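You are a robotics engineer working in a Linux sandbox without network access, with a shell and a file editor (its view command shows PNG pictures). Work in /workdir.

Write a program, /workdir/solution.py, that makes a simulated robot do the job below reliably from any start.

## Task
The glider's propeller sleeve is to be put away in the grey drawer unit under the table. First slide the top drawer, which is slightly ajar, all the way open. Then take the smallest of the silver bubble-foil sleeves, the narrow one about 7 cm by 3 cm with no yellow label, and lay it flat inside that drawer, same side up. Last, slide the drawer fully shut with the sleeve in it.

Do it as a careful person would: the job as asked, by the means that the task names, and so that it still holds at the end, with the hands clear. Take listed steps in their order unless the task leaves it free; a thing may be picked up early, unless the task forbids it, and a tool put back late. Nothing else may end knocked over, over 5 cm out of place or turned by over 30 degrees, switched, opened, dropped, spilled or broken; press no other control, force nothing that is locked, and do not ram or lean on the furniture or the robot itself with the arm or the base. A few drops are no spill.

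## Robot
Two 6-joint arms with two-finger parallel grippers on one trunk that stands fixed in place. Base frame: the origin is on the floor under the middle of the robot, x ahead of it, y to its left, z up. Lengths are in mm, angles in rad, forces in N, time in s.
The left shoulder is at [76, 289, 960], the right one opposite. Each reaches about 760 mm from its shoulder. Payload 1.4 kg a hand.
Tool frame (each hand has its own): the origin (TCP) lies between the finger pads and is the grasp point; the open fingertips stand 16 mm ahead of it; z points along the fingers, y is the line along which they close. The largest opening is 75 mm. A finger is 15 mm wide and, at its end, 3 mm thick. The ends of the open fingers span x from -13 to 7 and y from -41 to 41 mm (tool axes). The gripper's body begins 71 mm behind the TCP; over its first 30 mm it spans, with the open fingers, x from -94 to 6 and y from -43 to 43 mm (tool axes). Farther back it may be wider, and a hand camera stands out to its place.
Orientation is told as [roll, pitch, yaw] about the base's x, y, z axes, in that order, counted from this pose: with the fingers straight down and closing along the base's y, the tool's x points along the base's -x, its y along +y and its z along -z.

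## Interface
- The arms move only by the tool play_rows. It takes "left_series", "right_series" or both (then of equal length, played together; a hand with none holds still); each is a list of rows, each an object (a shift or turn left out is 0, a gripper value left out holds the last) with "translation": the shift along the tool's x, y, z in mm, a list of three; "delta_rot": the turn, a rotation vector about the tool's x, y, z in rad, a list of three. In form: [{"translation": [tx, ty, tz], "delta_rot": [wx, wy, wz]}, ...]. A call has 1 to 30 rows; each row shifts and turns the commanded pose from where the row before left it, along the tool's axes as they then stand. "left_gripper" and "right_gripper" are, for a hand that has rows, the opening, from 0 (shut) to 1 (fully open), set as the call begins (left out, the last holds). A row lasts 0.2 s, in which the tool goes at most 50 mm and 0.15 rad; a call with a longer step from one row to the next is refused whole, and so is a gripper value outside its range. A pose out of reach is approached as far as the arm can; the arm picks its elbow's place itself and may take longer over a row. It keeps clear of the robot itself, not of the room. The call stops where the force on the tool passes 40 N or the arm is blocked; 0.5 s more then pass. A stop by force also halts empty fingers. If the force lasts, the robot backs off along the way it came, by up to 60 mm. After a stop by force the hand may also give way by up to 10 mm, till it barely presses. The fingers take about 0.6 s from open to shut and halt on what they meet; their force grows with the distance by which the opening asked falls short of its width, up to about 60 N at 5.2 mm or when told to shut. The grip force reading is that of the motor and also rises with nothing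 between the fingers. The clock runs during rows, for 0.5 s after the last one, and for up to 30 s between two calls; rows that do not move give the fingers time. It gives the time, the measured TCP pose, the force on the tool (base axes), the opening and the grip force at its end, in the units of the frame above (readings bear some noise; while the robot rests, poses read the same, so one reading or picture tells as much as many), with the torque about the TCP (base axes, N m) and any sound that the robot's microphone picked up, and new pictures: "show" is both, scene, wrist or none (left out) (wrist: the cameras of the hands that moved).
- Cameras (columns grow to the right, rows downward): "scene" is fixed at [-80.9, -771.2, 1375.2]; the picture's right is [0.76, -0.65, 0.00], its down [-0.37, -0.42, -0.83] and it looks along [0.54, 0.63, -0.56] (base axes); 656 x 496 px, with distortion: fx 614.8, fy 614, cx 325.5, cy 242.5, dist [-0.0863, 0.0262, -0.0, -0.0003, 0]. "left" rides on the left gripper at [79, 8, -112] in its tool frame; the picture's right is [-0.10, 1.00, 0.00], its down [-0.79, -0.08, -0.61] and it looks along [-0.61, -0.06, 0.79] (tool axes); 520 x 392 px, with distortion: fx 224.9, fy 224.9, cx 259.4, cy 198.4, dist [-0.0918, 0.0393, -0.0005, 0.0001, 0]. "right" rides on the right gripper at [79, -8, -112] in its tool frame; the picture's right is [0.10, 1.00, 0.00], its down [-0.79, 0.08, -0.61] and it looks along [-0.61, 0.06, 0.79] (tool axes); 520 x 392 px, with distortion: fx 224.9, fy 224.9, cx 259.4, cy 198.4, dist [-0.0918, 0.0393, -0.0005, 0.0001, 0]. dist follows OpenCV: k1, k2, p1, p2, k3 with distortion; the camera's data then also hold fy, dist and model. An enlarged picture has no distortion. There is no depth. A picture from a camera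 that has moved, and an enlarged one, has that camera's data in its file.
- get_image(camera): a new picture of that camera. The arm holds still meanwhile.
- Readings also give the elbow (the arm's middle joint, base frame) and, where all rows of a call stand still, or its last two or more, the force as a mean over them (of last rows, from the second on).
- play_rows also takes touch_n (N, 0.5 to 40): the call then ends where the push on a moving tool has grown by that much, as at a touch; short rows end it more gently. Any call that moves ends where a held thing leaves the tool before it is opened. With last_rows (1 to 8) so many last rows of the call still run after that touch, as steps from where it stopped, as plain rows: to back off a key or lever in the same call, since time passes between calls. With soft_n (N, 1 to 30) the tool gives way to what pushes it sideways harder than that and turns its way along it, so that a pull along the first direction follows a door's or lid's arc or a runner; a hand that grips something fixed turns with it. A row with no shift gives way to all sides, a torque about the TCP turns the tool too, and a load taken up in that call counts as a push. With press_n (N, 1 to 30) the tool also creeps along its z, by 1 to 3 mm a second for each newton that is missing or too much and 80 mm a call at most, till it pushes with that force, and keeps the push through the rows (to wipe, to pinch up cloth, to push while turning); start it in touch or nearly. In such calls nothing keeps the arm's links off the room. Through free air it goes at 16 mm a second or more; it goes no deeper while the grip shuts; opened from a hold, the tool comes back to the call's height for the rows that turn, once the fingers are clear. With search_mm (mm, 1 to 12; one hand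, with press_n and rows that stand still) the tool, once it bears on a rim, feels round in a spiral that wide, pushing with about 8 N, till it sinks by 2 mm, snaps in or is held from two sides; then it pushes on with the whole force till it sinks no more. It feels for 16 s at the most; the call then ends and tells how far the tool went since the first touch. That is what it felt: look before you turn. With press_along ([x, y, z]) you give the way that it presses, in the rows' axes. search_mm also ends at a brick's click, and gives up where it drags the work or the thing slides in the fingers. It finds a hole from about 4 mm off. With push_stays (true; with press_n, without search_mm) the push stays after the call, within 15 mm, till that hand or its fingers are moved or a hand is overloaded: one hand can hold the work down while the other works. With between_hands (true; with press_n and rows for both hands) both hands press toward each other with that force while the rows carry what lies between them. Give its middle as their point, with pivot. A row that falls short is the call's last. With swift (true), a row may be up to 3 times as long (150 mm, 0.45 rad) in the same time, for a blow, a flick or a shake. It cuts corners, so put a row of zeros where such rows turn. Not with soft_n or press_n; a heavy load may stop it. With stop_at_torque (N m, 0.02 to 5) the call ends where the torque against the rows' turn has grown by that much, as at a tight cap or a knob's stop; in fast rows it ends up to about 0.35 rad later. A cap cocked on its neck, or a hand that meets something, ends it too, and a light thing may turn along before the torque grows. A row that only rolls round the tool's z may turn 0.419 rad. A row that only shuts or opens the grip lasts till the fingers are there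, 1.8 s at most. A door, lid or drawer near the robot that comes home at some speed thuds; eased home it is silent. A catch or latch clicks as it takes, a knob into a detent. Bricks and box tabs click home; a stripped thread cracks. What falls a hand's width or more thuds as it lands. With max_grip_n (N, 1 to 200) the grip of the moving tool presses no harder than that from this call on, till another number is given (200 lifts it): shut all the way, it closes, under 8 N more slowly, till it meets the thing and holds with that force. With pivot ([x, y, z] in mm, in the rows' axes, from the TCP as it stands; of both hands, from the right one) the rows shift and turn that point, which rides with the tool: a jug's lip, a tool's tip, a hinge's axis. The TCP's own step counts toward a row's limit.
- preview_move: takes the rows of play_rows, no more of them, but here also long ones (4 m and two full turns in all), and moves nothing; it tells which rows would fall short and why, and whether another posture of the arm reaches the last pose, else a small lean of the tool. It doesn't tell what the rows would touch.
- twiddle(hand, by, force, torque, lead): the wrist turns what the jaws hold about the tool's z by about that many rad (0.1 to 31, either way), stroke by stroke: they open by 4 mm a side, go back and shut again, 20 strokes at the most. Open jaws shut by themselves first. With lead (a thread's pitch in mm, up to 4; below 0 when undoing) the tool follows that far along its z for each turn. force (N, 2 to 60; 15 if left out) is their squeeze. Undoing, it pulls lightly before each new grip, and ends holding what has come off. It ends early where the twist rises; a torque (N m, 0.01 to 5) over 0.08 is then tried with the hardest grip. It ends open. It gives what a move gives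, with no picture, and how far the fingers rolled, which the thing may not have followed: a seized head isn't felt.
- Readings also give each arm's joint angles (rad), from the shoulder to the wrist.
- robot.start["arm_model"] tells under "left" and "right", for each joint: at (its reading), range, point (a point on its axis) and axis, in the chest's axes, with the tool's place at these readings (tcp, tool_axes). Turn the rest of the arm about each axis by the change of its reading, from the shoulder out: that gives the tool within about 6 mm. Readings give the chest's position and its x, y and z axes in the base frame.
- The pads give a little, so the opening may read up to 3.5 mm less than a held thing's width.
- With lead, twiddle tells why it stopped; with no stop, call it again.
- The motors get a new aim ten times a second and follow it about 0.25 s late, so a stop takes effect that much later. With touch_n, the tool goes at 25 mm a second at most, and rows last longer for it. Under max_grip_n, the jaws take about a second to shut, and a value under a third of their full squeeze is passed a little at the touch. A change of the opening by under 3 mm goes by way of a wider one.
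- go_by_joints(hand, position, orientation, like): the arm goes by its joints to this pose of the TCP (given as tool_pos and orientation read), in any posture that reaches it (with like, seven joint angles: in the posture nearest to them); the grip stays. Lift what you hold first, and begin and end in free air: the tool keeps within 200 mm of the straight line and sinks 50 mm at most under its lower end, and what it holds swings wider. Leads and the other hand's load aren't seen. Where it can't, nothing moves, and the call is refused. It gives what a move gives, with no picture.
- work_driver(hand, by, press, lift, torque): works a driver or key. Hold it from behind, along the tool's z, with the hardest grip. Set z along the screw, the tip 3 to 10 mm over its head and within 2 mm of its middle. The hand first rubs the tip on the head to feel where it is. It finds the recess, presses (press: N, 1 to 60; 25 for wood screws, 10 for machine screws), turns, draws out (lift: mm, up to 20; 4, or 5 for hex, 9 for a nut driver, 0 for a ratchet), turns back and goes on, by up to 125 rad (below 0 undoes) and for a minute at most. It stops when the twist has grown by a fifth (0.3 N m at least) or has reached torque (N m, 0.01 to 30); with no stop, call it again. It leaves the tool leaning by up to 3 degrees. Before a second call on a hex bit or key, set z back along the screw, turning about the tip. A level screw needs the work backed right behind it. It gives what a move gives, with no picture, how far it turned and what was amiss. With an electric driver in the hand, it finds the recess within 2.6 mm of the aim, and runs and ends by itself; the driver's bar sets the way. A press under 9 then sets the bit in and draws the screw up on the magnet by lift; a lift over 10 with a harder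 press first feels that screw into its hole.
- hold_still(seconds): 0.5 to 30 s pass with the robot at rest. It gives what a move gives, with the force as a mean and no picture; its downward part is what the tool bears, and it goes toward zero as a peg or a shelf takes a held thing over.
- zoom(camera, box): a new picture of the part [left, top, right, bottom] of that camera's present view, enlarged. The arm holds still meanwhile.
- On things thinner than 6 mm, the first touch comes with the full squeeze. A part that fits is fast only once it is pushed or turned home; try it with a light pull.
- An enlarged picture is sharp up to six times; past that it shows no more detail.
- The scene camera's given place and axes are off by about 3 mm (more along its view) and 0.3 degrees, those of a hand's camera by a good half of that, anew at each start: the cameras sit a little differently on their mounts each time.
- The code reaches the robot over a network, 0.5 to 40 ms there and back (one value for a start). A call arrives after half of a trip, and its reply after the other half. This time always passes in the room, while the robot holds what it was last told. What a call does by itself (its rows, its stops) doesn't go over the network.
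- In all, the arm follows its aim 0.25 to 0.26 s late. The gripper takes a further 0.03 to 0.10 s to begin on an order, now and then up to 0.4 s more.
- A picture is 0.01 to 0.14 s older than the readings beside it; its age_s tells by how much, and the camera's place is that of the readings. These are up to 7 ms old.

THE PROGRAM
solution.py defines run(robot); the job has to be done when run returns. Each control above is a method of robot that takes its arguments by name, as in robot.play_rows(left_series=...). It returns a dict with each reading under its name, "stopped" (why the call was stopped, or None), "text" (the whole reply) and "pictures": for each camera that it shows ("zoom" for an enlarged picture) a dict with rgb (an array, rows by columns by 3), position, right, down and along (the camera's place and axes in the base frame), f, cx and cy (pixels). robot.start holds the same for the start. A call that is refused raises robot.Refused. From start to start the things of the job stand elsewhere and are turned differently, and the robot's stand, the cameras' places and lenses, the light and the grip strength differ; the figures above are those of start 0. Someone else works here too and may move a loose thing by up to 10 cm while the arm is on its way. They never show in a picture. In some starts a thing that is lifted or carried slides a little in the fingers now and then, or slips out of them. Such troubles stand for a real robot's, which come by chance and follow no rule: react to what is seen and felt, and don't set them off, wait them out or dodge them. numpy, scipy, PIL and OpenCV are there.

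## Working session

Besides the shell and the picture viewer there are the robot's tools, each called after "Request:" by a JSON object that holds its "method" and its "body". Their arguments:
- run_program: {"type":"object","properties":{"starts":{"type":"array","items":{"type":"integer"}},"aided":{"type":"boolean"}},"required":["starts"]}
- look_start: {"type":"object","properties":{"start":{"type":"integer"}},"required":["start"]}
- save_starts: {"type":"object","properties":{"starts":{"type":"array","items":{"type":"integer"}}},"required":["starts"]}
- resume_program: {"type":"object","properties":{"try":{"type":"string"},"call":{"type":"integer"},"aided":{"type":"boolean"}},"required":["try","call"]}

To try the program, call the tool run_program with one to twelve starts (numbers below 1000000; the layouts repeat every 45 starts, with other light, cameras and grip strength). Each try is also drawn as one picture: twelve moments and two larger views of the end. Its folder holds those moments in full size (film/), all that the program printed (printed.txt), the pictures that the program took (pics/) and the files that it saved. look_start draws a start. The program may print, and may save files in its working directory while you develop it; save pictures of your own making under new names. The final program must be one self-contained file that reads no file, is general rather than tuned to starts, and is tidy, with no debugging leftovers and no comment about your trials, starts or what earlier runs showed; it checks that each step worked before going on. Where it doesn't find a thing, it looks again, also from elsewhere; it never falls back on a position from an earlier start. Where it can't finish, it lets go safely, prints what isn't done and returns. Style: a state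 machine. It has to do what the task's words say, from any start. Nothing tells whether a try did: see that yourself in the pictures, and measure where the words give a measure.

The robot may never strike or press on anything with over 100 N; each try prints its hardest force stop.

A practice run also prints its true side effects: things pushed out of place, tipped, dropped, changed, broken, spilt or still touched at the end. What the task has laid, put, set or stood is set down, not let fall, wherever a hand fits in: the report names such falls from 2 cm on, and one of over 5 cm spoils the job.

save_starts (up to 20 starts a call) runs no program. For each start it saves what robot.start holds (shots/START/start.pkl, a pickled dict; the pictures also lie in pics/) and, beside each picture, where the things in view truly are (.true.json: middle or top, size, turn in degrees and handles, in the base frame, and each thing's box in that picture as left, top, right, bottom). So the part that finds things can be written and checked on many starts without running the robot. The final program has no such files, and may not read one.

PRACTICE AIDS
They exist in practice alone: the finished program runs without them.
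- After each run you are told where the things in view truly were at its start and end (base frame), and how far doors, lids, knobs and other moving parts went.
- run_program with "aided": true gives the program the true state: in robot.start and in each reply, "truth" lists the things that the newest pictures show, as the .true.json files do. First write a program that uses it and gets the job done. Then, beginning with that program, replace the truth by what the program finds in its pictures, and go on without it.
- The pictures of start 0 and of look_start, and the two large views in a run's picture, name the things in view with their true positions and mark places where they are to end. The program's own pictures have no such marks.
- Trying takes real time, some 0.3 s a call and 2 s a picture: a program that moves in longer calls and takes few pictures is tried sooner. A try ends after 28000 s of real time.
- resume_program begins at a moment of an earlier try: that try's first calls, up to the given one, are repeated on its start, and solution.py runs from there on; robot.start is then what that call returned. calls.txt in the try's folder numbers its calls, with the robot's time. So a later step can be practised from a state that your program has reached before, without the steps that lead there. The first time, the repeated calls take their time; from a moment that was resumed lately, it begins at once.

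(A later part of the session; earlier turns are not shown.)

```bash
cd /workdir/dev; ls -la; cat mk.sh; wc -l p_*.py; cat p_main.py
```

```text
total 296
drwxr-xr-x 2 agent agent  4096 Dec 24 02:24 .
drwxr-xr-x 7 agent agent  4096 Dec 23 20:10 ..
-rw-r--r-- 1 agent agent  2460 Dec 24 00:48 aid.py
-rw-r--r-- 1 agent agent  2179 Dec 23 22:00 dbg.py
-rw-r--r-- 1 agent agent  1976 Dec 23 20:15 e1.py
-rw-r--r-- 1 agent agent  2367 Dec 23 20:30 e2.py
-rw-r--r-- 1 agent agent  2333 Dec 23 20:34 e3.py
-rw-r--r-- 1 agent agent  2272 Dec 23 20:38 e4.py
-rw-r--r-- 1 agent agent   399 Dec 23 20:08 geo1.py
-rw-r--r-- 1 agent agent  1013 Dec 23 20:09 geo2.py
-rw-r--r-- 1 agent agent   698 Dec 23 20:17 geo3.py
-rw-r--r-- 1 agent agent   485 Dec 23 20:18 geo4.py
-rw-r--r-- 1 agent agent   678 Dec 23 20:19 geo5.py
-rw-r--r-- 1 agent agent   499 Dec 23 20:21 geo6.py
-rw-r--r-- 1 agent agent   862 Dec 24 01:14 inj.py
-rw-r--r-- 1 agent agent  1547 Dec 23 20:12 k0.py
-rw-r--r-- 1 agent agent  1868 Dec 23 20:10 kin.py
-rwxr-xr-x 1 agent agent   215 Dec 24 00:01 lg.sh
-rw-r--r-- 1 agent agent  1518 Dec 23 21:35 lib.py
-rwxr-xr-x 1 agent agent   180 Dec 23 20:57 mk.sh
-rw-r--r-- 1 agent agent   828 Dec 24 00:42 mkd.py
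-rw-r--r-- 1 agent agent   746 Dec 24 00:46 mks.py
-rw-r--r-- 1 agent agent   654 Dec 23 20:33 mont.py
-rw-r--r-- 1 agent agent  2287 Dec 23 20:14 mot.py
-rw-r--r-- 1 agent agent   120 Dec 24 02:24 noscene.py
-rw-r--r-- 1 agent agent 17836 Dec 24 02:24 p_main.py
-rw-r--r-- 1 agent agent 10981 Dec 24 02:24 p_model.py
-rw-r--r-- 1 agent agent  8257 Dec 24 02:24 p_motion.py
-rw-r--r-- 1 agent agent 12945 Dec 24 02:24 p_plan.py
-rw-r--r-- 1 agent agent 18065 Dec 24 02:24 p_vision.py
-rw-r--r-- 1 agent agent   996 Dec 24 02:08 sm.py
-rw-r--r-- 1 agent agent   486 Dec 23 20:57 t_carry.py
-rw-r--r-- 1 agent agent  1104 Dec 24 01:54 t_dead.py
-rw-r--r-- 1 agent agent   447 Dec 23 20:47 t_desk.py
-rw-r--r-- 1 agent agent  1175 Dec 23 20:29 t_feas.py
-rw-r--r-- 1 agent agent  1163 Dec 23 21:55 t_floor.py
-rw-r--r-- 1 agent agent   699 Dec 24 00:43 t_floor2.py
-rw-r--r-- 1 agent agent   903 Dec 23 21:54 t_hold.py
-rw-r--r-- 1 agent agent   905 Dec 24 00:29 t_hold2.py
-rw-r--r-- 1 agent agent   428 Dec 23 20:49 t_lay.py
-rw-r--r-- 1 agent agent   755 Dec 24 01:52 t_lean.py
-rw-r--r-- 1 agent agent  1195 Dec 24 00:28 t_lever.py
-rw-r--r-- 1 agent agent  1084 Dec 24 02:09 t_ov.py
-rw-r--r-- 1 agent agent  1127 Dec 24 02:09 t_ov2.py
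-rw-r--r-- 1 agent agent  1237 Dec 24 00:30 t_plan.py
-rw-r--r-- 1 agent agent   734 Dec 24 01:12 t_route.py
-rw-r--r-- 1 agent agent  1208 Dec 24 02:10 t_short.py
-rw-r--r-- 1 agent agent  1614 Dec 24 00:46 t_size.py
-rw-r--r-- 1 agent agent  1368 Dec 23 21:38 t_sl.py
-rw-r--r-- 1 agent agent   568 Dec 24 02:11 t_slack.py
-rw-r--r-- 1 agent agent   855 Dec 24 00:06 t_stroke.py
-rw-r--r-- 1 agent agent   663 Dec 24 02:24 t_tr.py
-rw-r--r-- 1 agent agent   997 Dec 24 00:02 t_turn.py
-rw-r--r-- 1 agent agent  2728 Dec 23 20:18 util.py
-rw-r--r-- 1 agent agent   603 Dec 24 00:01 vw.py
-rw-r--r-- 1 agent agent   849 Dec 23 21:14 x1.py
-rw-r--r-- 1 agent agent   946 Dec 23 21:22 x2.py
-rw-r--r-- 1 agent agent   169 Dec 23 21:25 x3.py
-rw-r--r-- 1 agent agent  1318 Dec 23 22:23 x4.py
#!/bin/sh
cd /workdir/dev; cat p_model.py p_motion.py p_vision.py p_plan.py p_main.py "$@" > ../solution.py; python3 -c "import ast;ast.parse(open('/workdir/solution.py').read())"
  386 p_main.py
  253 p_model.py
  169 p_motion.py
  227 p_plan.py
  344 p_vision.py
 1379 total


# ------------------------------------------------------------------------------- state machine

class Job:
    """Each state is a method that does one step, checks it and returns the next state."""

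    def __init__(self, robot):
        self.robot = robot
        self.arms = {hand: Arm(robot, hand) for hand in HANDS}
        self.arm = None
        self.rng = np.random.default_rng(0)
        self.desk = self.sleeve = self.touch = self.spots = self.space = self.laid_at = None
        self.slid = AJAR
        self.missed_holds = []
        self.holding = self.was_lifted = self.confirmed = False
        self.sag = np.zeros(3)
        self.corrections = self.transfers = self.tries_in_drawer = 0
        self.todo = ["open the drawer", "lay the sleeve in the drawer", "shut the drawer"]

    def run(self):
        state, visits = self.survey, Counter()
        try:
            while state:
                visits[state.__name__] += 1
                if visits[state.__name__] > 30:
                    raise Trouble(f"the step '{state.__name__}' keeps failing")
                state = state()
        except (Trouble, self.robot.Refused) as trouble:
            print(f"Stopped: {trouble}. Not done: {'; '.join(self.todo) or 'park the arm'}.")
            self.let_go()

    # Moving

    def go(self, p, R, opening=None):
        self.go_joints(inverse(self.arm.hand, p, R)[0], opening)

    def go_joints(self, goal, opening=None):
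        arm = self.arm
        for _ in range(3):
            arm.restate_aim()
            width = arm.opening if opening is None else opening
            route = find_route(arm.joints(), goal, lambda q: self.desk.clearance(arm.hand, q, width, self.slid),
                               self.rng)
            if arm.travel(route, opening):
                return
        raise Trouble("the arm is held up on its way")

    def park(self):
        if self.arm:
            self.go_joints(PARKED)
        self.arm = None

    def use(self, hand):
        if self.arm and self.arm.hand != hand:
            self.park()
        self.arm = self.arms[hand]
        return self.arm

    def rise(self, height):
        """Take the hand up to this height over the planned touch."""
        self.arm.follow([(self.touch.p + self.sag + height * UP, self.arm.aim_R)], 8)
        self.arm.settle()

    def correct_aim(self, seen):
        """Move the planned touch along with the sleeve; False if it has to be planned anew."""
        shift, swing = seen.centre - self.sleeve.centre, wrap(seen.axis - self.sleeve.axis, np.pi)
        touch = self.touch._replace(p=self.touch.p + shift)
        nearest = within_reach(touch.hand, touch.p, touch.R)
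        room = room_for(self.desk, touch.hand, nearest[None], touch.R, touch.opening, self.slid)[0]
        self.sleeve, self.touch = seen, touch
        return np.linalg.norm(shift) < 30 and abs(swing) < 0.3 and room > 5 and np.linalg.norm(nearest - touch.p) < 6

    def level_jaws(self, picture):
        """Tilt the planned touch by what the picture says it takes to bring both fingertips down together."""
        across = picture["turned"] @ self.arm.R[:, 1]
        if self.touch.pull is None:
            self.touch = self.touch._replace(R=turn(unit(np.cross(across, UP)), -across[2]) @ self.arm.aim_R)

    def still_holds(self):
        self.holding = self.holding and PINCH + 1.5 < self.arm.width < 35
        return self.holding

    def let_go(self):
        """Set down whatever is held, open the hand and take it away."""
        with contextlib.suppress(Trouble, self.robot.Refused):
            if self.holding:
                self.arm.creep(-UP, 320, 8)
            if self.arm:
                self.arm.grip(max(self.arm.opening, 45), rows=2)
                self.arm.shift(-45 * self.arm.aim_R[:, 2], 10)
            self.park()

    def take_hold(self, stroke):
        """Bring the hand from its stand-off to the drawer and grip; False if it didn't get there."""
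        arm = self.arm
        hold = stroke.p if stroke.kind == "panel" else self.see_hold(stroke)
        if hold is None or not arm.follow([(hold + stroke.back, stroke.R), (hold, stroke.R)], 10):
            return False
        if stroke.kind == "panel":
            return True
        if np.linalg.norm(arm.p - hold) > 18:
            return False
        arm.grip(0, max_grip_n=40)
        arm.shift(dot(arm.p - arm.aim_p, stroke.R[:, 1]) * stroke.R[:, 1])
        return 7 < arm.width < 19

    def move_drawer(self, goal, kinds):
        """One stroke toward goal; True once the drawer has come to its end there."""
        stroke = plan_stroke(self.desk, self.slid, goal, kinds, self.arm and self.arm.hand, self.missed_holds)
        arm = self.use(stroke.hand)
        way = self.desk.inward * (-1 if goal else 1)
        try:
            self.go(stroke.p + stroke.back, stroke.R, stroke.opening)
        except NoWay:
            self.missed_holds.append(stroke.p)
            return False
        ended = False
        if self.take_hold(stroke):
            start = stroke.p + 4 * way if stroke.kind == "panel" else arm.p
            length = max(abs(stroke.end - self.slid) - 25 * stroke.last, 0)
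            arm.clicked = False
            if not (arm.shift(min(length, 20) * way, 4) and arm.shift(max(length - 20, 0) * way, 13)):
                ended = bool(arm.reply["stopped"])
            elif stroke.last:
                ended = arm.creep(way, 130, 6.0 if goal else 3.0, lead=52, until_click=not goal)
            arm.shift(-0.8 * dot(arm.aim_p - arm.p, way) * way, 12)
            self.slid = np.clip(self.slid + dot(start - arm.p, self.desk.inward), 0, TRAVEL)
        else:
            self.missed_holds.append(stroke.p)
        arm.grip(stroke.opening)
        arm.shift(stroke.back, 15)
        return ended and abs(self.slid - goal) < 45

    # Seeing

    def picture(self, camera, straight=False):
        if camera == "scene":
            return hide_arms(self.robot.get_image(camera=camera)["pictures"][camera], self.arms.values())
        arm = self.arms[camera]
        arm.settle()
        picture = hide_hand(self.robot.get_image(camera=camera)["pictures"][camera], arm)
        picture = dict(picture, tcp=arm.p, tool_axes=arm.R, turned=np.eye(3))
        return straighten(picture, self.desk) if straight else picture

    def views(self, xs, ys, z, count):
        """Hand-camera pictures of this grid of points (desk frame), each from another place."""
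        targets = self.desk.to_base(plane(xs, ys, z).reshape(-1, 3))
        looks = [(score + 0.3 * (self.arms[hand] is self.arm), hand, p, R)
                 for hand in HANDS for score, p, R in plan_look(self.desk, hand, targets, self.slid)]
        for _ in range(count):
            if not looks:
                return
            _, hand, p, R = max(looks, key=lambda look: look[0])
            looks = [look for look in looks if np.linalg.norm(look[2] - p) > 110]
            self.use(hand)
            with contextlib.suppress(NoWay):
                self.go(p, R, FULL_OPENING)
                yield self.picture(hand, straight=True)

    def see_hold(self, stroke):
        """Where the hand, standing off from the handle or the drawer's wall, sees it; or None."""
        desk = self.desk
        x, y, z = desk.to_local(stroke.p)
        if stroke.kind == "handle":
            along, across = desk.axes[:, 1], stroke.R[:, 1] * np.sign(stroke.R[2, 1])
            middle = stroke.p
        else:
            along, across = desk.inward, -desk.axes[:, 1] * np.sign(y)
            middle = stroke.p + (WALL_TOP - z) * UP + np.clip(160 - x - self.slid, 0, 50) * along
        for aside in (0, -25, 25):
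            if aside:
                self.arm.follow([(stroke.p + stroke.back + 0.4 * aside * across, stroke.R)], 10)
            off = find_ridge(self.picture(stroke.hand), middle + aside * across, along, across, stroke.kind == "handle")
            if off is not None:
                return stroke.p + (aside + off) * across
        return None

    def on_table(self):
        return self.sleeve.centre[2] > TABLE_Z

    def sight(self, find, picture, near, within, least):
        """The sleeve within so many mm of a point, if it is seen surely enough; else None."""
        local = self.desk.to_local(near)
        found = find(picture, self.desk, local - within, local + within)
        return found if found and found.score > least else None

    def sight_from_hand(self, picture, within):
        """The sleeve seen surely within so many mm of its expected place, or dimly right there; else None."""
        find = find_from_close_by if self.on_table() else find_in_drawer
        return (self.sight(find, picture, self.sleeve.centre, within, 0.6)
                or self.sight(find, picture, self.sleeve.centre, 25, 0.45))

    # States

    def survey(self):
        """Fold both arms out of the way and find the table."""
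        for hand in HANDS + HANDS:
            self.arms[hand].swing_to(PARKED)
        self.desk = find_desk(self.picture("scene")) or find_desk(self.picture("scene"))
        return self.open_drawer if self.desk else self.look_around

    def look_around(self):
        """Look for the table with the hands' cameras."""
        for hand, heading in itertools.product(HANDS, (0.0, -0.5, 0.5)):
            arm = self.arms[hand]
            arm.swing_to(LOOKOUT + heading * np.eye(6)[0])
            picture = self.picture(hand)
            arm.swing_to(PARKED)
            rough = find_desk(picture)
            self.desk = rough and find_desk(straighten(picture, rough))
            if self.desk:
                return self.open_drawer
        raise Trouble("the table is not in sight")

    def open_drawer(self):
        if not self.move_drawer(TRAVEL, ("handle", "wall")):
            return self.open_drawer
        self.todo.pop(0)
        return self.inspect_drawer

    def inspect_drawer(self):
        """Look into the open drawer for room."""
        for picture in self.views(np.arange(130, 351, 55) - self.slid, np.arange(-200, 201, 50), FLOOR_Z, 4):
            self.spots, self.space = find_free_spots(picture, self.desk, self.slid)
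            if len(self.spots) >= 20:
                return self.find_sleeve
        raise Trouble("no room is seen in the drawer")

    def find_sleeve(self):
        """Search with the scene camera, then with the hands' cameras; in the drawer too once it was lifted."""
        self.park()
        table = find_on_table, np.array([TABLE_FRONT - 15, -330]), np.array([280, TABLE_LEFT + 15])
        drawer = find_in_drawer, (FLOOR_X[0] - self.slid, -FLOOR_HALF), (FLOOR_X[1] - 40 - self.slid, FLOOR_HALF)
        searches = [(table, (self.picture("scene") for _ in range(2)))]
        if self.was_lifted:
            searches += [(drawer, self.views(np.arange(100, 431, 55) - self.slid, np.arange(-200, 201, 50), FLOOR_Z, 4))]
        searches += [(table, self.views([0, 70, 140], y + np.arange(-120, 121, 60), TABLE_Z, 2)) for y in (280, 60, -160)]
        for (find, low, high), pictures in searches:
            for picture in pictures:
                found = find(picture, self.desk, low, high)
                if found and found.score > 0.64:
                    self.confirmed = self.sleeve is not None and np.linalg.norm(found.centre - self.sleeve.centre) < 15
                    self.sleeve = found
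                    return self.approach
        raise Trouble("the sleeve is not in sight")

    def approach(self):
        """Bring a hand over the sleeve and aim it by what the cameras see from there.

        Where the hand hides the sleeve from them, it is looked for from elsewhere first.
        """
        self.touch = touch = plan_touch(self.desk, self.sleeve, self.slid)
        self.tries_in_drawer += not self.on_table()
        if not self.on_table() and (touch is None or self.tries_in_drawer > 4):
            return self.leave_fallen
        if touch is None:
            raise Trouble("the sleeve is out of reach")
        arm = self.use(touch.hand)
        self.go(touch.p + touch.rise * UP, touch.R, touch.opening)
        picture = self.picture(touch.hand, straight=self.on_table())
        close = self.sight_from_hand(picture, 120)
        far = self.sight(find_on_table, self.picture("scene"), self.sleeve.centre, 120, 0.66) if self.on_table() else None
        seen = fuse(close, far or (self.sleeve if close or self.confirmed else None))
        self.confirmed, self.corrections = False, 0
        if seen is None:
            return self.find_sleeve
        self.sag = UP * (arm.aim_p - picture["tcp"] - (close.eye - picture["position"] if close else 0))
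        self.level_jaws(picture)
        return self.touch_down if self.correct_aim(seen) else self.approach

    def touch_down(self):
        """Set the fingertips down by the sleeve, and look once more before a grasp."""
        arm, touch = self.arm, self.touch
        arm.follow([(touch.p + self.sag + rise * UP, touch.R) for rise in (LIFT, 8)], 8)
        if not arm.creep(-UP, 80, 5):
            return self.approach
        if touch.pull is not None:
            return self.rake
        if not self.on_table() or (touch.p + touch.R @ CAMERA - self.sleeve.centre)[2] < 18:
            return self.pick_up
        picture = self.picture(touch.hand, straight=True)
        picture["position"] = picture["position"] + touch.p - picture["tcp"]
        self.level_jaws(picture)
        seen = self.sight_from_hand(picture, 100)
        self.corrections += 1
        miss = seen.centre - self.sleeve.centre if seen else np.zeros(3)
        if np.hypot(dot(miss, touch.R[:, 1]), 0.4 * np.linalg.norm(miss)) < 6 + 3 * self.corrections:
            return self.pick_up
        self.rise(LIFT)
        return self.touch_down if self.correct_aim(seen) else self.approach

    def rake(self):
        """Draw the sleeve nearer with the shut fingertips."""
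        arm, touch = self.arm, self.touch
        arm.shift(7 * UP)
        arm.shift(touch.pull, 9)
        arm.shift(20 * UP - 10 * unit(touch.pull), 10)
        self.touch = touch._replace(p=touch.p + touch.pull)
        self.rise(HOVER + 10)
        picture = self.picture(touch.hand, straight=True)
        self.sleeve = self.sight(find_from_close_by, picture, self.sleeve.centre + touch.pull / 2, 150, 0.6)
        return self.approach if self.sleeve else self.find_sleeve

    def pick_up(self):
        """Close the jaws on the sleeve, no farther than would tip it on edge, and lift it."""
        arm, touch = self.arm, self.touch
        arm.follow([(arm.aim_p + 4 * UP, touch.R)])
        arm.grip(PINCH, rows=8, max_grip_n=10)
        self.holding = True
        if self.still_holds():
            self.was_lifted = True
            self.rise(LIFT)
        if self.still_holds():
            is_flat = -touch.R[2, 2] < np.sin(np.radians(STEEP - 12))
            return self.transfer if is_flat and self.transfers < 2 else self.lay_down
        arm.grip(touch.opening)
        self.rise(touch.rise)
        return self.approach

    def transfer(self):
        """Flat fingers don't fit into the drawer: set the sleeve down where steep ones can take it."""
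        arm, touch = self.arm, self.touch
        shift = plan_transfer(self.desk, touch, self.sleeve, self.slid)
        if shift is None:
            return self.lay_down
        self.transfers += 1
        self.touch = touch._replace(p=touch.p + shift)
        if arm.follow([(self.touch.p + self.sag + rise * UP, touch.R) for rise in (LIFT, 8)], 10):
            arm.creep(-UP, 80, 5)
        elif self.still_holds():
            self.touch = touch._replace(p=arm.p + (touch.p - arm.p) * UP)
            arm.creep(-UP, 120, 5)
        arm.grip(touch.opening, rows=3)
        self.holding = False
        self.rise(touch.rise)
        return self.find_sleeve

    def lay_down(self):
        """Carry the sleeve into the drawer, set it down on the floor and let go."""
        arm = self.arm
        paths = (plan_carry(self.desk, self.touch, self.sleeve, self.spots, self.space, self.slid, margin)
                 for margin in (11, 7, 3))
        path = next(filter(None, paths), None)
        if path is None:
            raise Trouble("there is no way into the drawer for the sleeve")
        *lead, over, near, (p, R) = path
        if not arm.follow([(point + self.sag, axes) for point, axes in lead] + [over, near], 22) and self.still_holds():
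            self.go(*near)
        if self.still_holds():
            arm.follow([(p + 10 * UP, R)], 8)
        set_down = self.still_holds() and arm.creep(-UP, 80, 5)
        arm.grip(50, rows=3)
        self.holding = False
        arm.shift(80 * UP, 10)
        self.sleeve, self.laid_at = None, p
        return self.check_sleeve if set_down else self.find_sleeve

    def check_sleeve(self):
        """See that the sleeve lies where it was set down."""
        x, y, _ = self.desk.to_local(self.laid_at)
        around = np.array([-50, 0, 50])
        for picture in itertools.chain([self.picture(self.arm.hand)], self.views(x + around, y + around, FLOOR_Z, 2)):
            if self.sight(find_in_drawer, picture, self.laid_at, 60, 0.45):
                self.todo.pop(0)
                return self.shut_drawer
        return self.find_sleeve

    def leave_fallen(self):
        """The sleeve has slipped into the drawer, where the hand can't take it again."""
        print("Not done: set the sleeve down by hand. It slipped into the drawer and stays where it fell.")
        self.todo.pop(0)
        return self.shut_drawer

    def shut_drawer(self):
        if not self.move_drawer(0.0, ("panel", "wall")):
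            return self.shut_drawer
        self.slid, self.todo = 0.0, []
        return self.finish

    def finish(self):
        self.park()


def run(robot):
    Job(robot).run()
```

```bash
cd /workdir/dev; cat p_model.py p_motion.py; cat dbg.py aid.py noscene.py
```

```text
"""Put the propeller sleeve away in the top drawer under the table.

A state machine: find the table and the drawer, open the drawer, pick the sleeve up (turning it
or bringing it nearer first where no grasp reaches it), lay it in the drawer, shut the drawer.
Lengths are in mm and angles in rad.
"""
import contextlib
import itertools
import re
from collections import Counter, namedtuple

import cv2
import numpy as np
from scipy.spatial.transform import Rotation

HANDS = ("left", "right")
UP = np.array([0.0, 0.0, 1.0])

# The furniture, in the desk frame: the origin is on the floor under the middle of the handle of
# the shut top drawer, x points into the drawer unit, y to the left, z up.
TABLE_Z = 800.0
TABLE_FRONT, TABLE_LEFT = -32.0, 420.0
HANDLE_Z, HANDLE_HALF = 601.0, 98.0
PANEL_X, PANEL_Z, PANEL_HALF = (31.0, 50.0), (547.0, 657.0), 275.0
WALL_Y, WALL_TOP = 237.0, 635.0
FLOOR_Z, FLOOR_X, FLOOR_HALF = 578.0, (66.0, 524.0), 230.0
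AJAR, TRAVEL = 40.0, 445.0
SLEEVE_LENGTH, SLEEVE_WIDTH, SLEEVE_HEIGHT = 73.0, 24.0, 9.0
SLEEVE_AREA, SLEEVE_FLANK = 1350.0, 3.4

# The robot.
UPPER_ARM, FOREARM, ELBOW_BEND, WRIST_LINK = 264.0, 252.2, 0.2401, 73.7
TOOL_LENGTH, TOOL_OFFSET, TIP = 166.3, 44.2, 16.0
JOINT_MIN = np.array([-2.58, -1.536, 0.035, -1.536, 0.035, -2.059])
JOINT_MAX = np.array([2.58, 2.059, 3.054, 1.536, 3.107, 2.059])
FULL_OPENING = 75.0
STAND = [((-80, -430, 798), (170, 430, 860)), ((-80, -80, 0), (80, 80, 800)),
         ((-260, -45, 860), (10, 45, 1700))]
CAMERA, CAMERA_ALONG, CAMERA_DOWN = np.array([[79, 0, -112], [-0.61, 0, 0.79], [-0.79, 0, -0.61]])
FINGERS_DOWN = np.diag([-1.0, 1.0, -1.0])
PARKED = np.array([0.0, -0.95, 2.3, 1.4, 1.57, 0.0])
LOOKOUT = np.array([0.0, 0.1, 1.35, 1.34, 1.57, 0.0])

# How the job is done.
STAND_OFF = 70.0  # from where a hand takes hold of the drawer
HOVER, LIFT = 62.0, 42.0  # heights over the table for aiming and for carrying
PINCH = 13.0  # the opening asked for on the sleeve
STEEP = 46  # degrees below level from which the hand's camera clears what the fingertips stand on
CELL, RIM = 1.5, 28  # the cell size of the maps made from pictures, and their rim in cells

Stroke = namedtuple("Stroke", "score kind hand p R back opening end last")
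Sighting = namedtuple("Sighting", "score centre axis eye")
Touch = namedtuple("Touch", "score hand p R rise opening pull")


class Trouble(Exception):
    """A step could not be done."""


class NoWay(Trouble):
    """No clear way leads the arm to its goal."""


# ------------------------------------------------------------------------------------ geometry

def unit(v):
    v = np.asarray(v, float)
    return v / np.linalg.norm(v, axis=-1, keepdims=True)


def dot(a, b):
    return (a * b).sum(-1)


def level(angle):
    """The level unit vector with this heading."""
    angle = np.asarray(angle, float)
    return np.stack([np.cos(angle), np.sin(angle), np.zeros_like(angle)], -1)


def heading_of(v):
    return np.arctan2(v[..., 1], v[..., 0])


def wrap(angle, period=2 * np.pi):
    return (angle + period / 2) % period - period / 2


def turn(axis, angle):
    return Rotation.from_rotvec(np.asarray(axis) * np.asarray(angle)[..., None]).as_matrix()


def attitude(heading, pitch, roll=0.0):
    """Tool axes: fingers pointing along heading, pitch below level; at roll 0 the jaws close level."""
    heading, pitch, roll = np.broadcast_arrays(heading, pitch, roll)
    z = np.cos(pitch)[..., None] * level(heading) - np.sin(pitch)[..., None] * UP
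    y = level(heading + np.pi / 2)
    x = np.cross(y, z)
    c, s = np.cos(roll)[..., None], np.sin(roll)[..., None]
    return np.stack([c * x + s * y, c * y - s * x, z], -1)


def grid(*axes):
    """All combinations of the values, one flat array for each axis."""
    return [a.ravel() for a in np.meshgrid(*axes, indexing="ij")]


def degrees(first, last, step):
    return np.radians(np.arange(first, last + 1e-6, step))


def arm_root(hand):
    return np.array([60.0, 300.0 if hand == "left" else -300.0, 960.0])


def inverse(hand, p, R):
    """Joint angles (in the right arm's signs) and the reach to spare, for tool poses."""
    x, z = R[..., 0], R[..., 2]
    wrist = p - TOOL_OFFSET * x - TOOL_LENGTH * z - arm_root(hand)
    q1 = heading_of(wrist)
    out, side = level(q1), level(q1 + np.pi / 2)
    lean = wrap(np.arctan2(dot(z, out), z[..., 2]) - 2.6) + 2.6
    link = np.sin(lean)[..., None] * out + np.cos(lean)[..., None] * UP
    r = dot(wrist, out) - 20 - WRIST_LINK * np.sin(lean)
    h = wrist[..., 2] - WRIST_LINK * np.cos(lean)
    span = np.hypot(r, h)
    bend = np.arccos(np.clip((span ** 2 - UPPER_ARM ** 2 - FOREARM ** 2) / (2 * UPPER_ARM * FOREARM), -1, 1))
    q2 = np.arctan2(r, h) - np.arctan2(FOREARM * np.sin(bend), UPPER_ARM + FOREARM * np.cos(bend))
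    q3 = bend + ELBOW_BEND
    q5 = np.pi / 2 + np.arcsin(np.clip(dot(z, side), -1, 1))
    back = np.cross(side, link)
    q6 = np.arctan2(dot(np.cross(back, x), z), dot(back, x))
    return np.stack([q1, q2, q3, lean - q2 - q3, q5, q6], -1), UPPER_ARM + FOREARM - span


def forward(hand, q):
    """Tool pose and the spheres (centres, radii) that cover the arm's links, for joint angles."""
    q1, q2, q3, q4, q5, q6 = np.moveaxis(np.asarray(q, float), -1, 0)
    out, side = level(q1), level(q1 + np.pi / 2)

    def along(lean):
        return np.sin(lean)[..., None] * out + np.cos(lean)[..., None] * UP

    shoulder = arm_root(hand) + 20 * out
    elbow = shoulder + UPPER_ARM * along(q2)
    knuckle = elbow + 60 * along(q2 + q3 - np.pi / 2)
    wrist = elbow + FOREARM * along(q2 + q3 - ELBOW_BEND)
    link = along(q2 + q3 + q4)
    pivot = wrist + WRIST_LINK * link
    back = np.cross(side, link)
    z = np.sin(q5)[..., None] * link - np.cos(q5)[..., None] * side
    x = np.cos(q6)[..., None] * back + np.sin(q6)[..., None] * np.cross(z, back)
    R = np.stack([x, np.cross(z, x), z], -1)
    spheres = [(shoulder + t * (elbow - shoulder), 36) for t in (0.2, 0.35, 0.5, 0.65, 0.8)]
    spheres += [(knuckle + t * (wrist - knuckle), 32) for t in (0.2, 0.35, 0.5, 0.65, 0.8)]
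    spheres += [(elbow, 48), (knuckle, 45), (wrist, 40), (wrist + 35 * link, 38), (pivot - 55 * back, 56)]
    centres = np.stack([c for c, _ in spheres], -2)
    return pivot + TOOL_LENGTH * z + TOOL_OFFSET * x, R, centres, np.array([r for _, r in spheres], float)


def within_reach(hand, p, R):
    """TCPs, drawn toward the shoulder where the arm would have to stretch out straight for them."""
    q, slack = inverse(hand, p, R)
    wrist = forward(hand, q)[2][..., 12, :]
    return p + np.maximum(2.5 - slack, 0)[..., None] * unit(arm_root(hand) - wrist)


def hand_spheres(opening):
    """Spheres (x, y, z, radius in tool axes) that cover the fingers, and the rest of the hand."""
    fingers, body = [], []
    for s in (-1, 1):
        for z, thick, xs in ((16, 3, (-6, 7)), (-8, 6, (-22, 7)), (-33, 14, (-42, -18, 7))):
            fingers += [(x, s * (opening / 2 + thick), z, 0) for x in xs]
        body += [(x, s * (opening / 2 + 22), z, 0) for z, x in
                 ((-52, -62), (-52, -28), (-52, 8), (-60, -94), (-74, -94), (-74, -44), (-74, 8))]
        body += [(x, s * 43, z, 0) for x in (-94, -44, 9) for z in (-75, -93)]
    body += [(-94, 0, -62, 0), (-80, 0, -105, 20), (9, 0, -80, 0)]
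    body += [(-44, 0, z, 30) for z in (-110, -135, -160, -180)]
    body += [(x, 0, -128, 7) for x in (0, 18, 36, 54, 72)] + [(91, 0, -127, 19)]
    return np.array(fingers, float), np.array(body, float)


def box_gap(points, boxes):
    """Signed distance from each point to the nearest of the boxes (low corner, high corner)."""
    gap = np.full(points.shape[:-1], 1e4)
    for low, high in boxes:
        d = np.maximum(np.subtract(low, points), np.subtract(points, high))
        outside = np.maximum(d, 0)
        gap = np.minimum(gap, np.sqrt(dot(outside, outside)) + np.minimum(d.max(-1), 0))
    return gap


def parked_box(hand):
    """The space that the other arm takes up while it is parked."""
    y = -arm_root(hand)[1]
    return (-200, y - 62, 960), (240, y + 62, 1300)


class Desk:
    """Where the table with its drawer unit stands, and what an arm has to keep clear of."""

    def __init__(self, origin, yaw):
        self.origin, self.yaw = np.array([origin[0], origin[1], 0.0]), yaw
        self.axes = turn(UP, yaw)
        self.inward = self.axes[:, 0]

    def to_base(self, local):
        return np.asarray(local, float) @ self.axes.T + self.origin

    def to_local(self, point):
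        return (np.asarray(point, float) - self.origin) @ self.axes

    def fixed_boxes(self):
        return [((TABLE_FRONT, -2500, TABLE_Z - 40), (1200, TABLE_LEFT, TABLE_Z)),
                ((-5, -2500, 680), (1200, 395, TABLE_Z - 40)),
                ((-10, 315, 0), (70, 395, 760)),
                ((PANEL_X[0], -290, 0), (600, 290, 545)),
                ((PANEL_X[1], -290, 0), (600, 290, 680)),
                ((-7, -HANDLE_HALF, 250), (31, HANDLE_HALF, 495)),
                ((260, -2500, TABLE_Z), (1200, TABLE_LEFT, TABLE_Z + 100)),
                ((-2000, 700, 0), (1200, 1400, 1000))]

    @staticmethod
    def drawer_boxes():
        """The top drawer, shut: panel, box front, two walls, floor with what lies on it, handle."""
        return [((PANEL_X[0], -PANEL_HALF, PANEL_Z[0]), (PANEL_X[1], PANEL_HALF, PANEL_Z[1])),
                ((PANEL_X[1], -WALL_Y, 560), (FLOOR_X[0], WALL_Y, WALL_TOP)),
                ((PANEL_X[1], FLOOR_HALF, 560), (FLOOR_X[1], WALL_Y + 7, WALL_TOP)),
                ((PANEL_X[1], -WALL_Y - 7, 560), (FLOOR_X[1], -FLOOR_HALF, WALL_TOP)),
                ((PANEL_X[1], -WALL_Y, 555), (FLOOR_X[1], WALL_Y, FLOOR_Z)),
                ((-6, -HANDLE_HALF, HANDLE_Z - 6), (6, HANDLE_HALF, HANDLE_Z + 6))]

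    def gap(self, points, slid):
        """How far sets of points are from the furniture and the robot's stand, the drawer slid out so far."""
        local = self.to_local(points)
        shift = np.asarray(slid, float)[..., None, None] * np.array([1.0, 0, 0])
        gap = np.minimum(box_gap(local, self.fixed_boxes()), box_gap(local + shift, self.drawer_boxes()))
        return np.minimum(gap, box_gap(points, STAND))

    def clearance(self, hand, q, opening, slid, fingers=True):
        """The least distance between the arm at q and the room or itself."""
        p, R, centres, radii = forward(hand, q)
        tips, body = hand_spheres(opening)
        spheres = np.vstack([tips, body]) if fingers else body
        points = np.concatenate([centres, p[..., None, :] + spheres[:, :3] @ np.swapaxes(R, -1, -2)], -2)
        radii = np.concatenate([radii, spheres[:, 3]])
        gap = np.minimum(self.gap(points, slid), box_gap(points, [parked_box(hand)]))
        own = np.linalg.norm(points[..., -7:, None, :] - centres[..., None, :11, :], axis=-1) - radii[:11]
        return np.minimum((gap - radii).min(-1), (own.min(-1) - radii[-7:]).min(-1))


def joint_margin(q):
    return np.minimum(q - JOINT_MIN, JOINT_MAX - q).min(-1)


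# -------------------------------------------------------------------------------------- motion

def line(start, goal, step):
    """Evenly spaced joint angles from start to goal, both included."""
    return np.linspace(start, goal, int(np.ceil(np.abs(goal - start).max() / step)) + 2)


def find_route(start, goal, clearance, rng):
    """Joint-space waypoints from start to goal that keep clear: two trees grow toward each other."""
    ends = np.array([start, goal])
    at_ends = clearance(ends)

    def free(a, b, margin):
        path = line(a, b, 0.03)
        away = np.abs(path[:, None] - ends).max(-1)
        need = np.minimum(margin, (at_ends - 3 + 40 * away).min(-1))
        return bool((clearance(path) >= need).all())

    for margin in (30, 20, 12):
        if free(start, goal, margin):
            return [start, goal]
        trees = [[(start, None)], [(goal, None)]]
        for step in range(500):
            grown, other = trees[step % 2], trees[1 - step % 2]
            aim = start + rng.random() * (goal - start) + rng.normal(size=6) * 0.55
            aim = np.clip(aim, JOINT_MIN + 0.1, JOINT_MAX - 0.1)
            aim[2] = max(aim[2], ELBOW_BEND + 0.4)
            near = min(grown, key=lambda node: np.linalg.norm(node[0] - aim))
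            new = near[0] + (aim - near[0]) * min(1, 0.5 / np.linalg.norm(aim - near[0]))
            if not free(near[0], new, margin):
                continue
            grown.append((new, near))
            meet = min(other, key=lambda node: np.linalg.norm(node[0] - new))
            if not free(new, meet[0], margin):
                continue
            halves = [[], []]
            for half, node in zip(halves, (grown[-1], meet)):
                while node:
                    half.append(node[0])
                    node = node[1]
            path = halves[step % 2][::-1] + halves[1 - step % 2]
            path = [q for a, b in zip(path, path[1:]) for q in line(a, b, 0.25)[:-1]] + [goal]
            route, here = [start], 0
            while here < len(path) - 1:
                here = next(k for k in range(len(path) - 1, here, -1)
                            if k == here + 1 or free(path[here], path[k], margin))
                route.append(path[here])
            return route
    raise NoWay("no clear way for the arm")


class Arm:
    """One arm: its readings (p, R, width) and the pose it was last told to take (aim_p, aim_R)."""

    def __init__(self, robot, hand):
        self.robot, self.hand = robot, hand
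        self.clicked = False
        self.read(robot.start)
        self.aim_p, self.aim_R = self.p, self.R
        self.aim_known = True
        self.opening = self.width

    def read(self, reply):
        self.reply = reply
        self.p = np.array(reply[self.hand + "_tool_pos"], float)
        self.R = Rotation.from_euler("xyz", reply[self.hand + "_orientation"]).as_matrix() @ FINGERS_DOWN
        self.width = reply[self.hand + "_grip_width"]
        self.force = np.array(reply[self.hand + "_ft_force"], float)
        self.clicked |= "click" in reply.get("text", "")

    def joints(self):
        return inverse(self.hand, self.aim_p, self.aim_R)[0]

    def play(self, rows, opening=None, **options):
        """Play the rows; False if the robot stopped or fell short."""
        if opening is not None:
            self.opening = opening
            options[self.hand + "_gripper"] = float(np.clip(opening / FULL_OPENING, 0, 1))
        self.read(self.robot.play_rows(**{self.hand + "_series": rows}, **options))
        return not self.reply["stopped"] and "out of reach" not in self.reply["text"]

    def follow(self, poses, speed=35.0, **options):
        """Go through the poses on straight lines, speed mm a row at most; False if stopped."""
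        rows, aims = [], []
        for goal_p, goal_R in poses:
            start_p, start_R = self.aim_p, self.aim_R
            twist = Rotation.from_matrix(start_R.T @ goal_R).as_rotvec()
            swing = np.abs(inverse(self.hand, within_reach(self.hand, goal_p, goal_R), goal_R)[0] - self.joints()).max()
            count = int(max(np.linalg.norm(goal_p - start_p) / speed, np.linalg.norm(twist) / 0.13,
                            min(swing, 1.5) / (0.02 + 0.003 * speed)) + 0.999) or 1
            for share in np.arange(1, count + 1) / count:
                R = start_R @ Rotation.from_rotvec(share * twist).as_matrix()
                p = within_reach(self.hand, start_p + share * (goal_p - start_p), R)
                rows.append({"translation": (self.aim_R.T @ (p - self.aim_p)).tolist(),
                             "delta_rot": (twist / count).tolist()})
                aims.append((self.aim_p, self.aim_R))
                self.aim_p, self.aim_R = p, R
        for first in range(0, len(rows), 30):
            if not self.play(rows[first:first + 30], **options):
                short = None if self.reply["stopped"] else re.search(r"\(row (\d+):", self.reply["text"])
                self.aim_p, self.aim_R = aims[first + int(short[1]) - 1] if short else (self.p, self.R)
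                self.aim_known = False
                return False
        return True

    def shift(self, by, speed=35.0, **options):
        return self.follow([(self.aim_p + by, self.aim_R)], speed, **options)

    def grip(self, opening, rows=1, **options):
        return self.follow([(self.aim_p, self.aim_R)] * rows, opening=opening, **options)

    def creep(self, way, limit, step, lead=13, until_click=False):
        """Go on in short steps until the tool is held up; False if nothing is met.

        It counts as held up once it stands while its aim is lead mm ahead, or the force has risen by 20 N.
        """
        forces, stalls = [self.force], 0
        for _ in range(int(limit / step)):
            before = self.p
            if not self.shift(step * way, 12):
                return bool(self.reply["stopped"])
            followed = dot(self.p - before, way) / step
            rise = self.force - np.median(forces, axis=0)
            pushed = np.linalg.norm(rise) * (dot(rise, way) < 0)
            stalls = stalls + 1 if followed < 0.33 else 0
            if ((stalls * step >= 8 and dot(self.aim_p - self.p, way) > lead)
                    or (pushed > 20 and followed < 0.7 and len(forces) > 1) or (until_click and self.clicked)):
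                return True
            forces.append(self.force)
        return False

    def settle(self):
        """Wait for the arm to come to rest: stretched far out, it trails its aim by a second or more."""
        for _ in range(6):
            before = self.p
            self.read(self.robot.hold_still(seconds=0.5))
            if np.linalg.norm(self.p - before) < 1.5:
                return

    def restate_aim(self):
        """After a stop, tell the arm the pose it stands in, so that rows count from a known one."""
        here = self.joints()
        for share in (0, 0.02, 0.06):
            if self.aim_known:
                return
            p, R = forward(self.hand, here + share * (PARKED - here))[:2]
            p, angles = within_reach(self.hand, p, R), Rotation.from_matrix(R @ FINGERS_DOWN).as_euler("xyz")
            with contextlib.suppress(self.robot.Refused):
                self.read(self.robot.go_by_joints(hand=self.hand, position=p.tolist(), orientation=angles.tolist()))
                self.aim_p, self.aim_R, self.aim_known = p, R, True

    def travel(self, route, opening=None):
        """Follow joint-space waypoints; False if stopped."""
        path = np.vstack([line(a, b, 0.02)[1:] for a, b in zip(route, route[1:])])
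        p, R = forward(self.hand, path)[:2]
        poses, last_p, last_q = [], self.aim_p, route[0]
        for k, q in enumerate(path):
            if k == len(path) - 1 or np.linalg.norm(p[k] - last_p) > 28 or np.abs(q - last_q).max() > 0.09:
                poses.append((p[k], R[k]))
                last_p, last_q = p[k], q
        return self.follow(poses, 48.0, opening=opening)

    def swing_to(self, goal):
        """Go straight to these joint angles, unless already there: for moves high above the furniture."""
        if np.abs(self.joints() - goal).max() > 0.1:
            self.restate_aim()
            self.travel([self.joints(), goal])

np.set_printoptions(precision=1,suppress=True,linewidth=200)
import builtins
def print(*a,**k):
    with open('log.txt','a') as f: builtins.print(*a,file=f,**k)
    if a and str(a[0]).startswith(('Stopped','!')): builtins.print(*a,**k)
def log(a,tag):
    r=a.reply; h=a.hand
    extra=[l[:260] for l in r['text'].split('\n') if not l.startswith(('left_','right_','chest','time_s','truth')) and 'allow a turn' not in l]
    print(f"{tag} {h[0]} t={r['time_s']} p={a.p} err={a.p-a.aim_p} rot={Rotation.from_matrix(a.R@a.aim_R.T).as_rotvec()*57.3} F={a.force} w={a.width} gf={r[h+'_finger_force']} {extra if extra else ''}")
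def truth(r,name):
    for t in r.get('truth',[]):
        if t['name']==name: return t
def true_sleeve(robot):
    t=truth(robot.get_image(camera='scene'),'padded propeller sleeve')
    print('   SLEEVE',t['centre'],t['yaw'],'tilt',t['tilt'],t['foot_top_z'])
    return np.array(t['centre']),np.radians(t['yaw'])
def true_desk(robot):
    t=truth(robot.start,'top table drawer unit drawer'); a=-np.array(t['axis']); yaw=np.radians(round(np.degrees(np.arctan2(a[1],a[0]))))
    return Desk(np.array(t['handles'][0])+t['now']*level(yaw),yaw)

class Spy:
    """records truth and pictures"""
    def __init__(s,robot):
        s._r=robot; s.start=robot.start; s.Refused=robot.Refused; s.n=0; s.tag=''; s.rec=[]; s.last={}
    def __getattr__(s,name):
        f=getattr(s._r,name)
        def g(**k):
            r=f(**k); s.n+=1; s.last.update({k:v for k,v in r.items() if k.startswith(('left_','right_'))})
            if r.get('pictures'):
                tr={t['name']:t for t in r.get('truth',[]) if t['name'] in ('padded propeller sleeve','top table drawer unit drawer')}
                s.rec.append(dict(n=s.n,tag=s.tag,cams=list(r['pictures']),truth=tr,read=dict(s.last)))
                import pickle; pickle.dump(s.rec,open('rec.pkl','wb'))
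                t=tr.get('padded propeller sleeve')
                print(f'  pic {s.n} {s.tag} {list(r["pictures"])}',(t['centre'],t['yaw']+15,t['tilt']) if t else '',tr.get('top table drawer unit drawer',{}).get('now',''))
            return r
        return g
def run(robot):
    Job(Spy(robot)).run()

def _wrap_state(name):
    f=getattr(Job,name)
    def g(self,*a):
        print('==',name,f'slid {self.slid:.0f}'); self.robot.tag=name; self.robot.job=self
        self.robot.trail.append(name[:4]+(str(self.slid.round()) if 0 else ''))
        r=f(self,*a); return r
    g.__name__=name; setattr(Job,name,g)
_play=Arm.play
def play(self,rows,opening=None,**o):
    r=_play(self,rows,opening,**o)
    log(self,f'  {len(rows)}r')
    if self.reply['stopped']: self.robot.trail.append('[STOP '+str(self.reply['stopped']).split(': ')[1][:16]+']')
    elif not r: self.robot.trail.append('[short]')
    if 'heard' in self.reply['text']: self.robot.trail.append('<'+self.reply['text'].split('heard')[1].split('\n')[0][2:14]+'>')
    return r
Arm.play=play
def _tap(name,fmt):
    f=globals()[name]
    def g(*a,**k):
        r=f(*a,**k); print('   ',name,fmt(r,*a) if r is not None else None); return r
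    globals()[name]=g
_pr=lambda R:f'head {np.degrees(heading_of(R[:,2])):.0f} pitch {np.degrees(np.arcsin(np.clip(-R[2,2],-1,1))):.0f} roll {np.degrees(np.arctan2(R[2,1],-R[2,0])):.0f}'
_tap('find_desk',lambda r,*a:f'{r.origin} {np.degrees(r.yaw):.1f}')
_tap('true_turn',lambda r,*a:Rotation.from_matrix(r).as_rotvec()*57.3)
_tap('find_ridge',lambda r,*a:r)
_tap('match_sleeve',lambda r,*a:f'{r.score:.2f} {r.centre} {np.degrees(r.axis):.0f} elev {np.degrees(np.arcsin(unit(r.eye-r.centre)[2])):.0f}')
_tap('fuse',lambda r,*a:f'{r.centre}')
_tap('plan_stroke',lambda r,*a:f'{r.kind} {r.hand} {a[1]:.0f}->{r.end:.0f} {r.last} {_pr(r.R)}')
_tap('plan_grasp',lambda r,*a:f'{r.hand} {r.p} {_pr(r.R)}')
_tap('plan_rake',lambda r,*a:f'{r.hand} {r.p} {_pr(r.R)} pull {r.pull}')
_tap('plan_carry',lambda r,*a:f'{len(a[3])} spots; {a[0].to_local(r[-1][0])+[a[5],0,0]} {_pr(r[-1][1])}')
_lj=Job.level_jaws
def level_jaws(self,p):
    print('    jaw tilt %.1f sag %.0f'%(57.3*(p['turned']@self.arm.R[:,1])[2],self.sag[2])); _lj(self,p)
Job.level_jaws=level_jaws
_sh=Job.see_hold
def see_hold(self,stroke):
    t=self.robot.tag; self.robot.tag='hold_'+stroke.kind; r=_sh(self,stroke); self.robot.tag=t; return r
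Job.see_hold=see_hold
for n in [k for k in list(vars(Job))[list(vars(Job)).index('survey'):] if callable(getattr(Job,k)) and not k.startswith('_')]: _wrap_state(n)
def run(robot):
    s=Spy(robot); s.trail=[]
    try: Job(s).run()
    finally: print('!',' '.join(k+(str(n) if n>1 else '') for k,n in ((k,len(list(g))) for k,g in itertools.groupby(s.trail))))

# practice only: the scene camera finds no table
_fd=find_desk
def find_desk(p): return _fd(p) if 'tcp' in p else None
```

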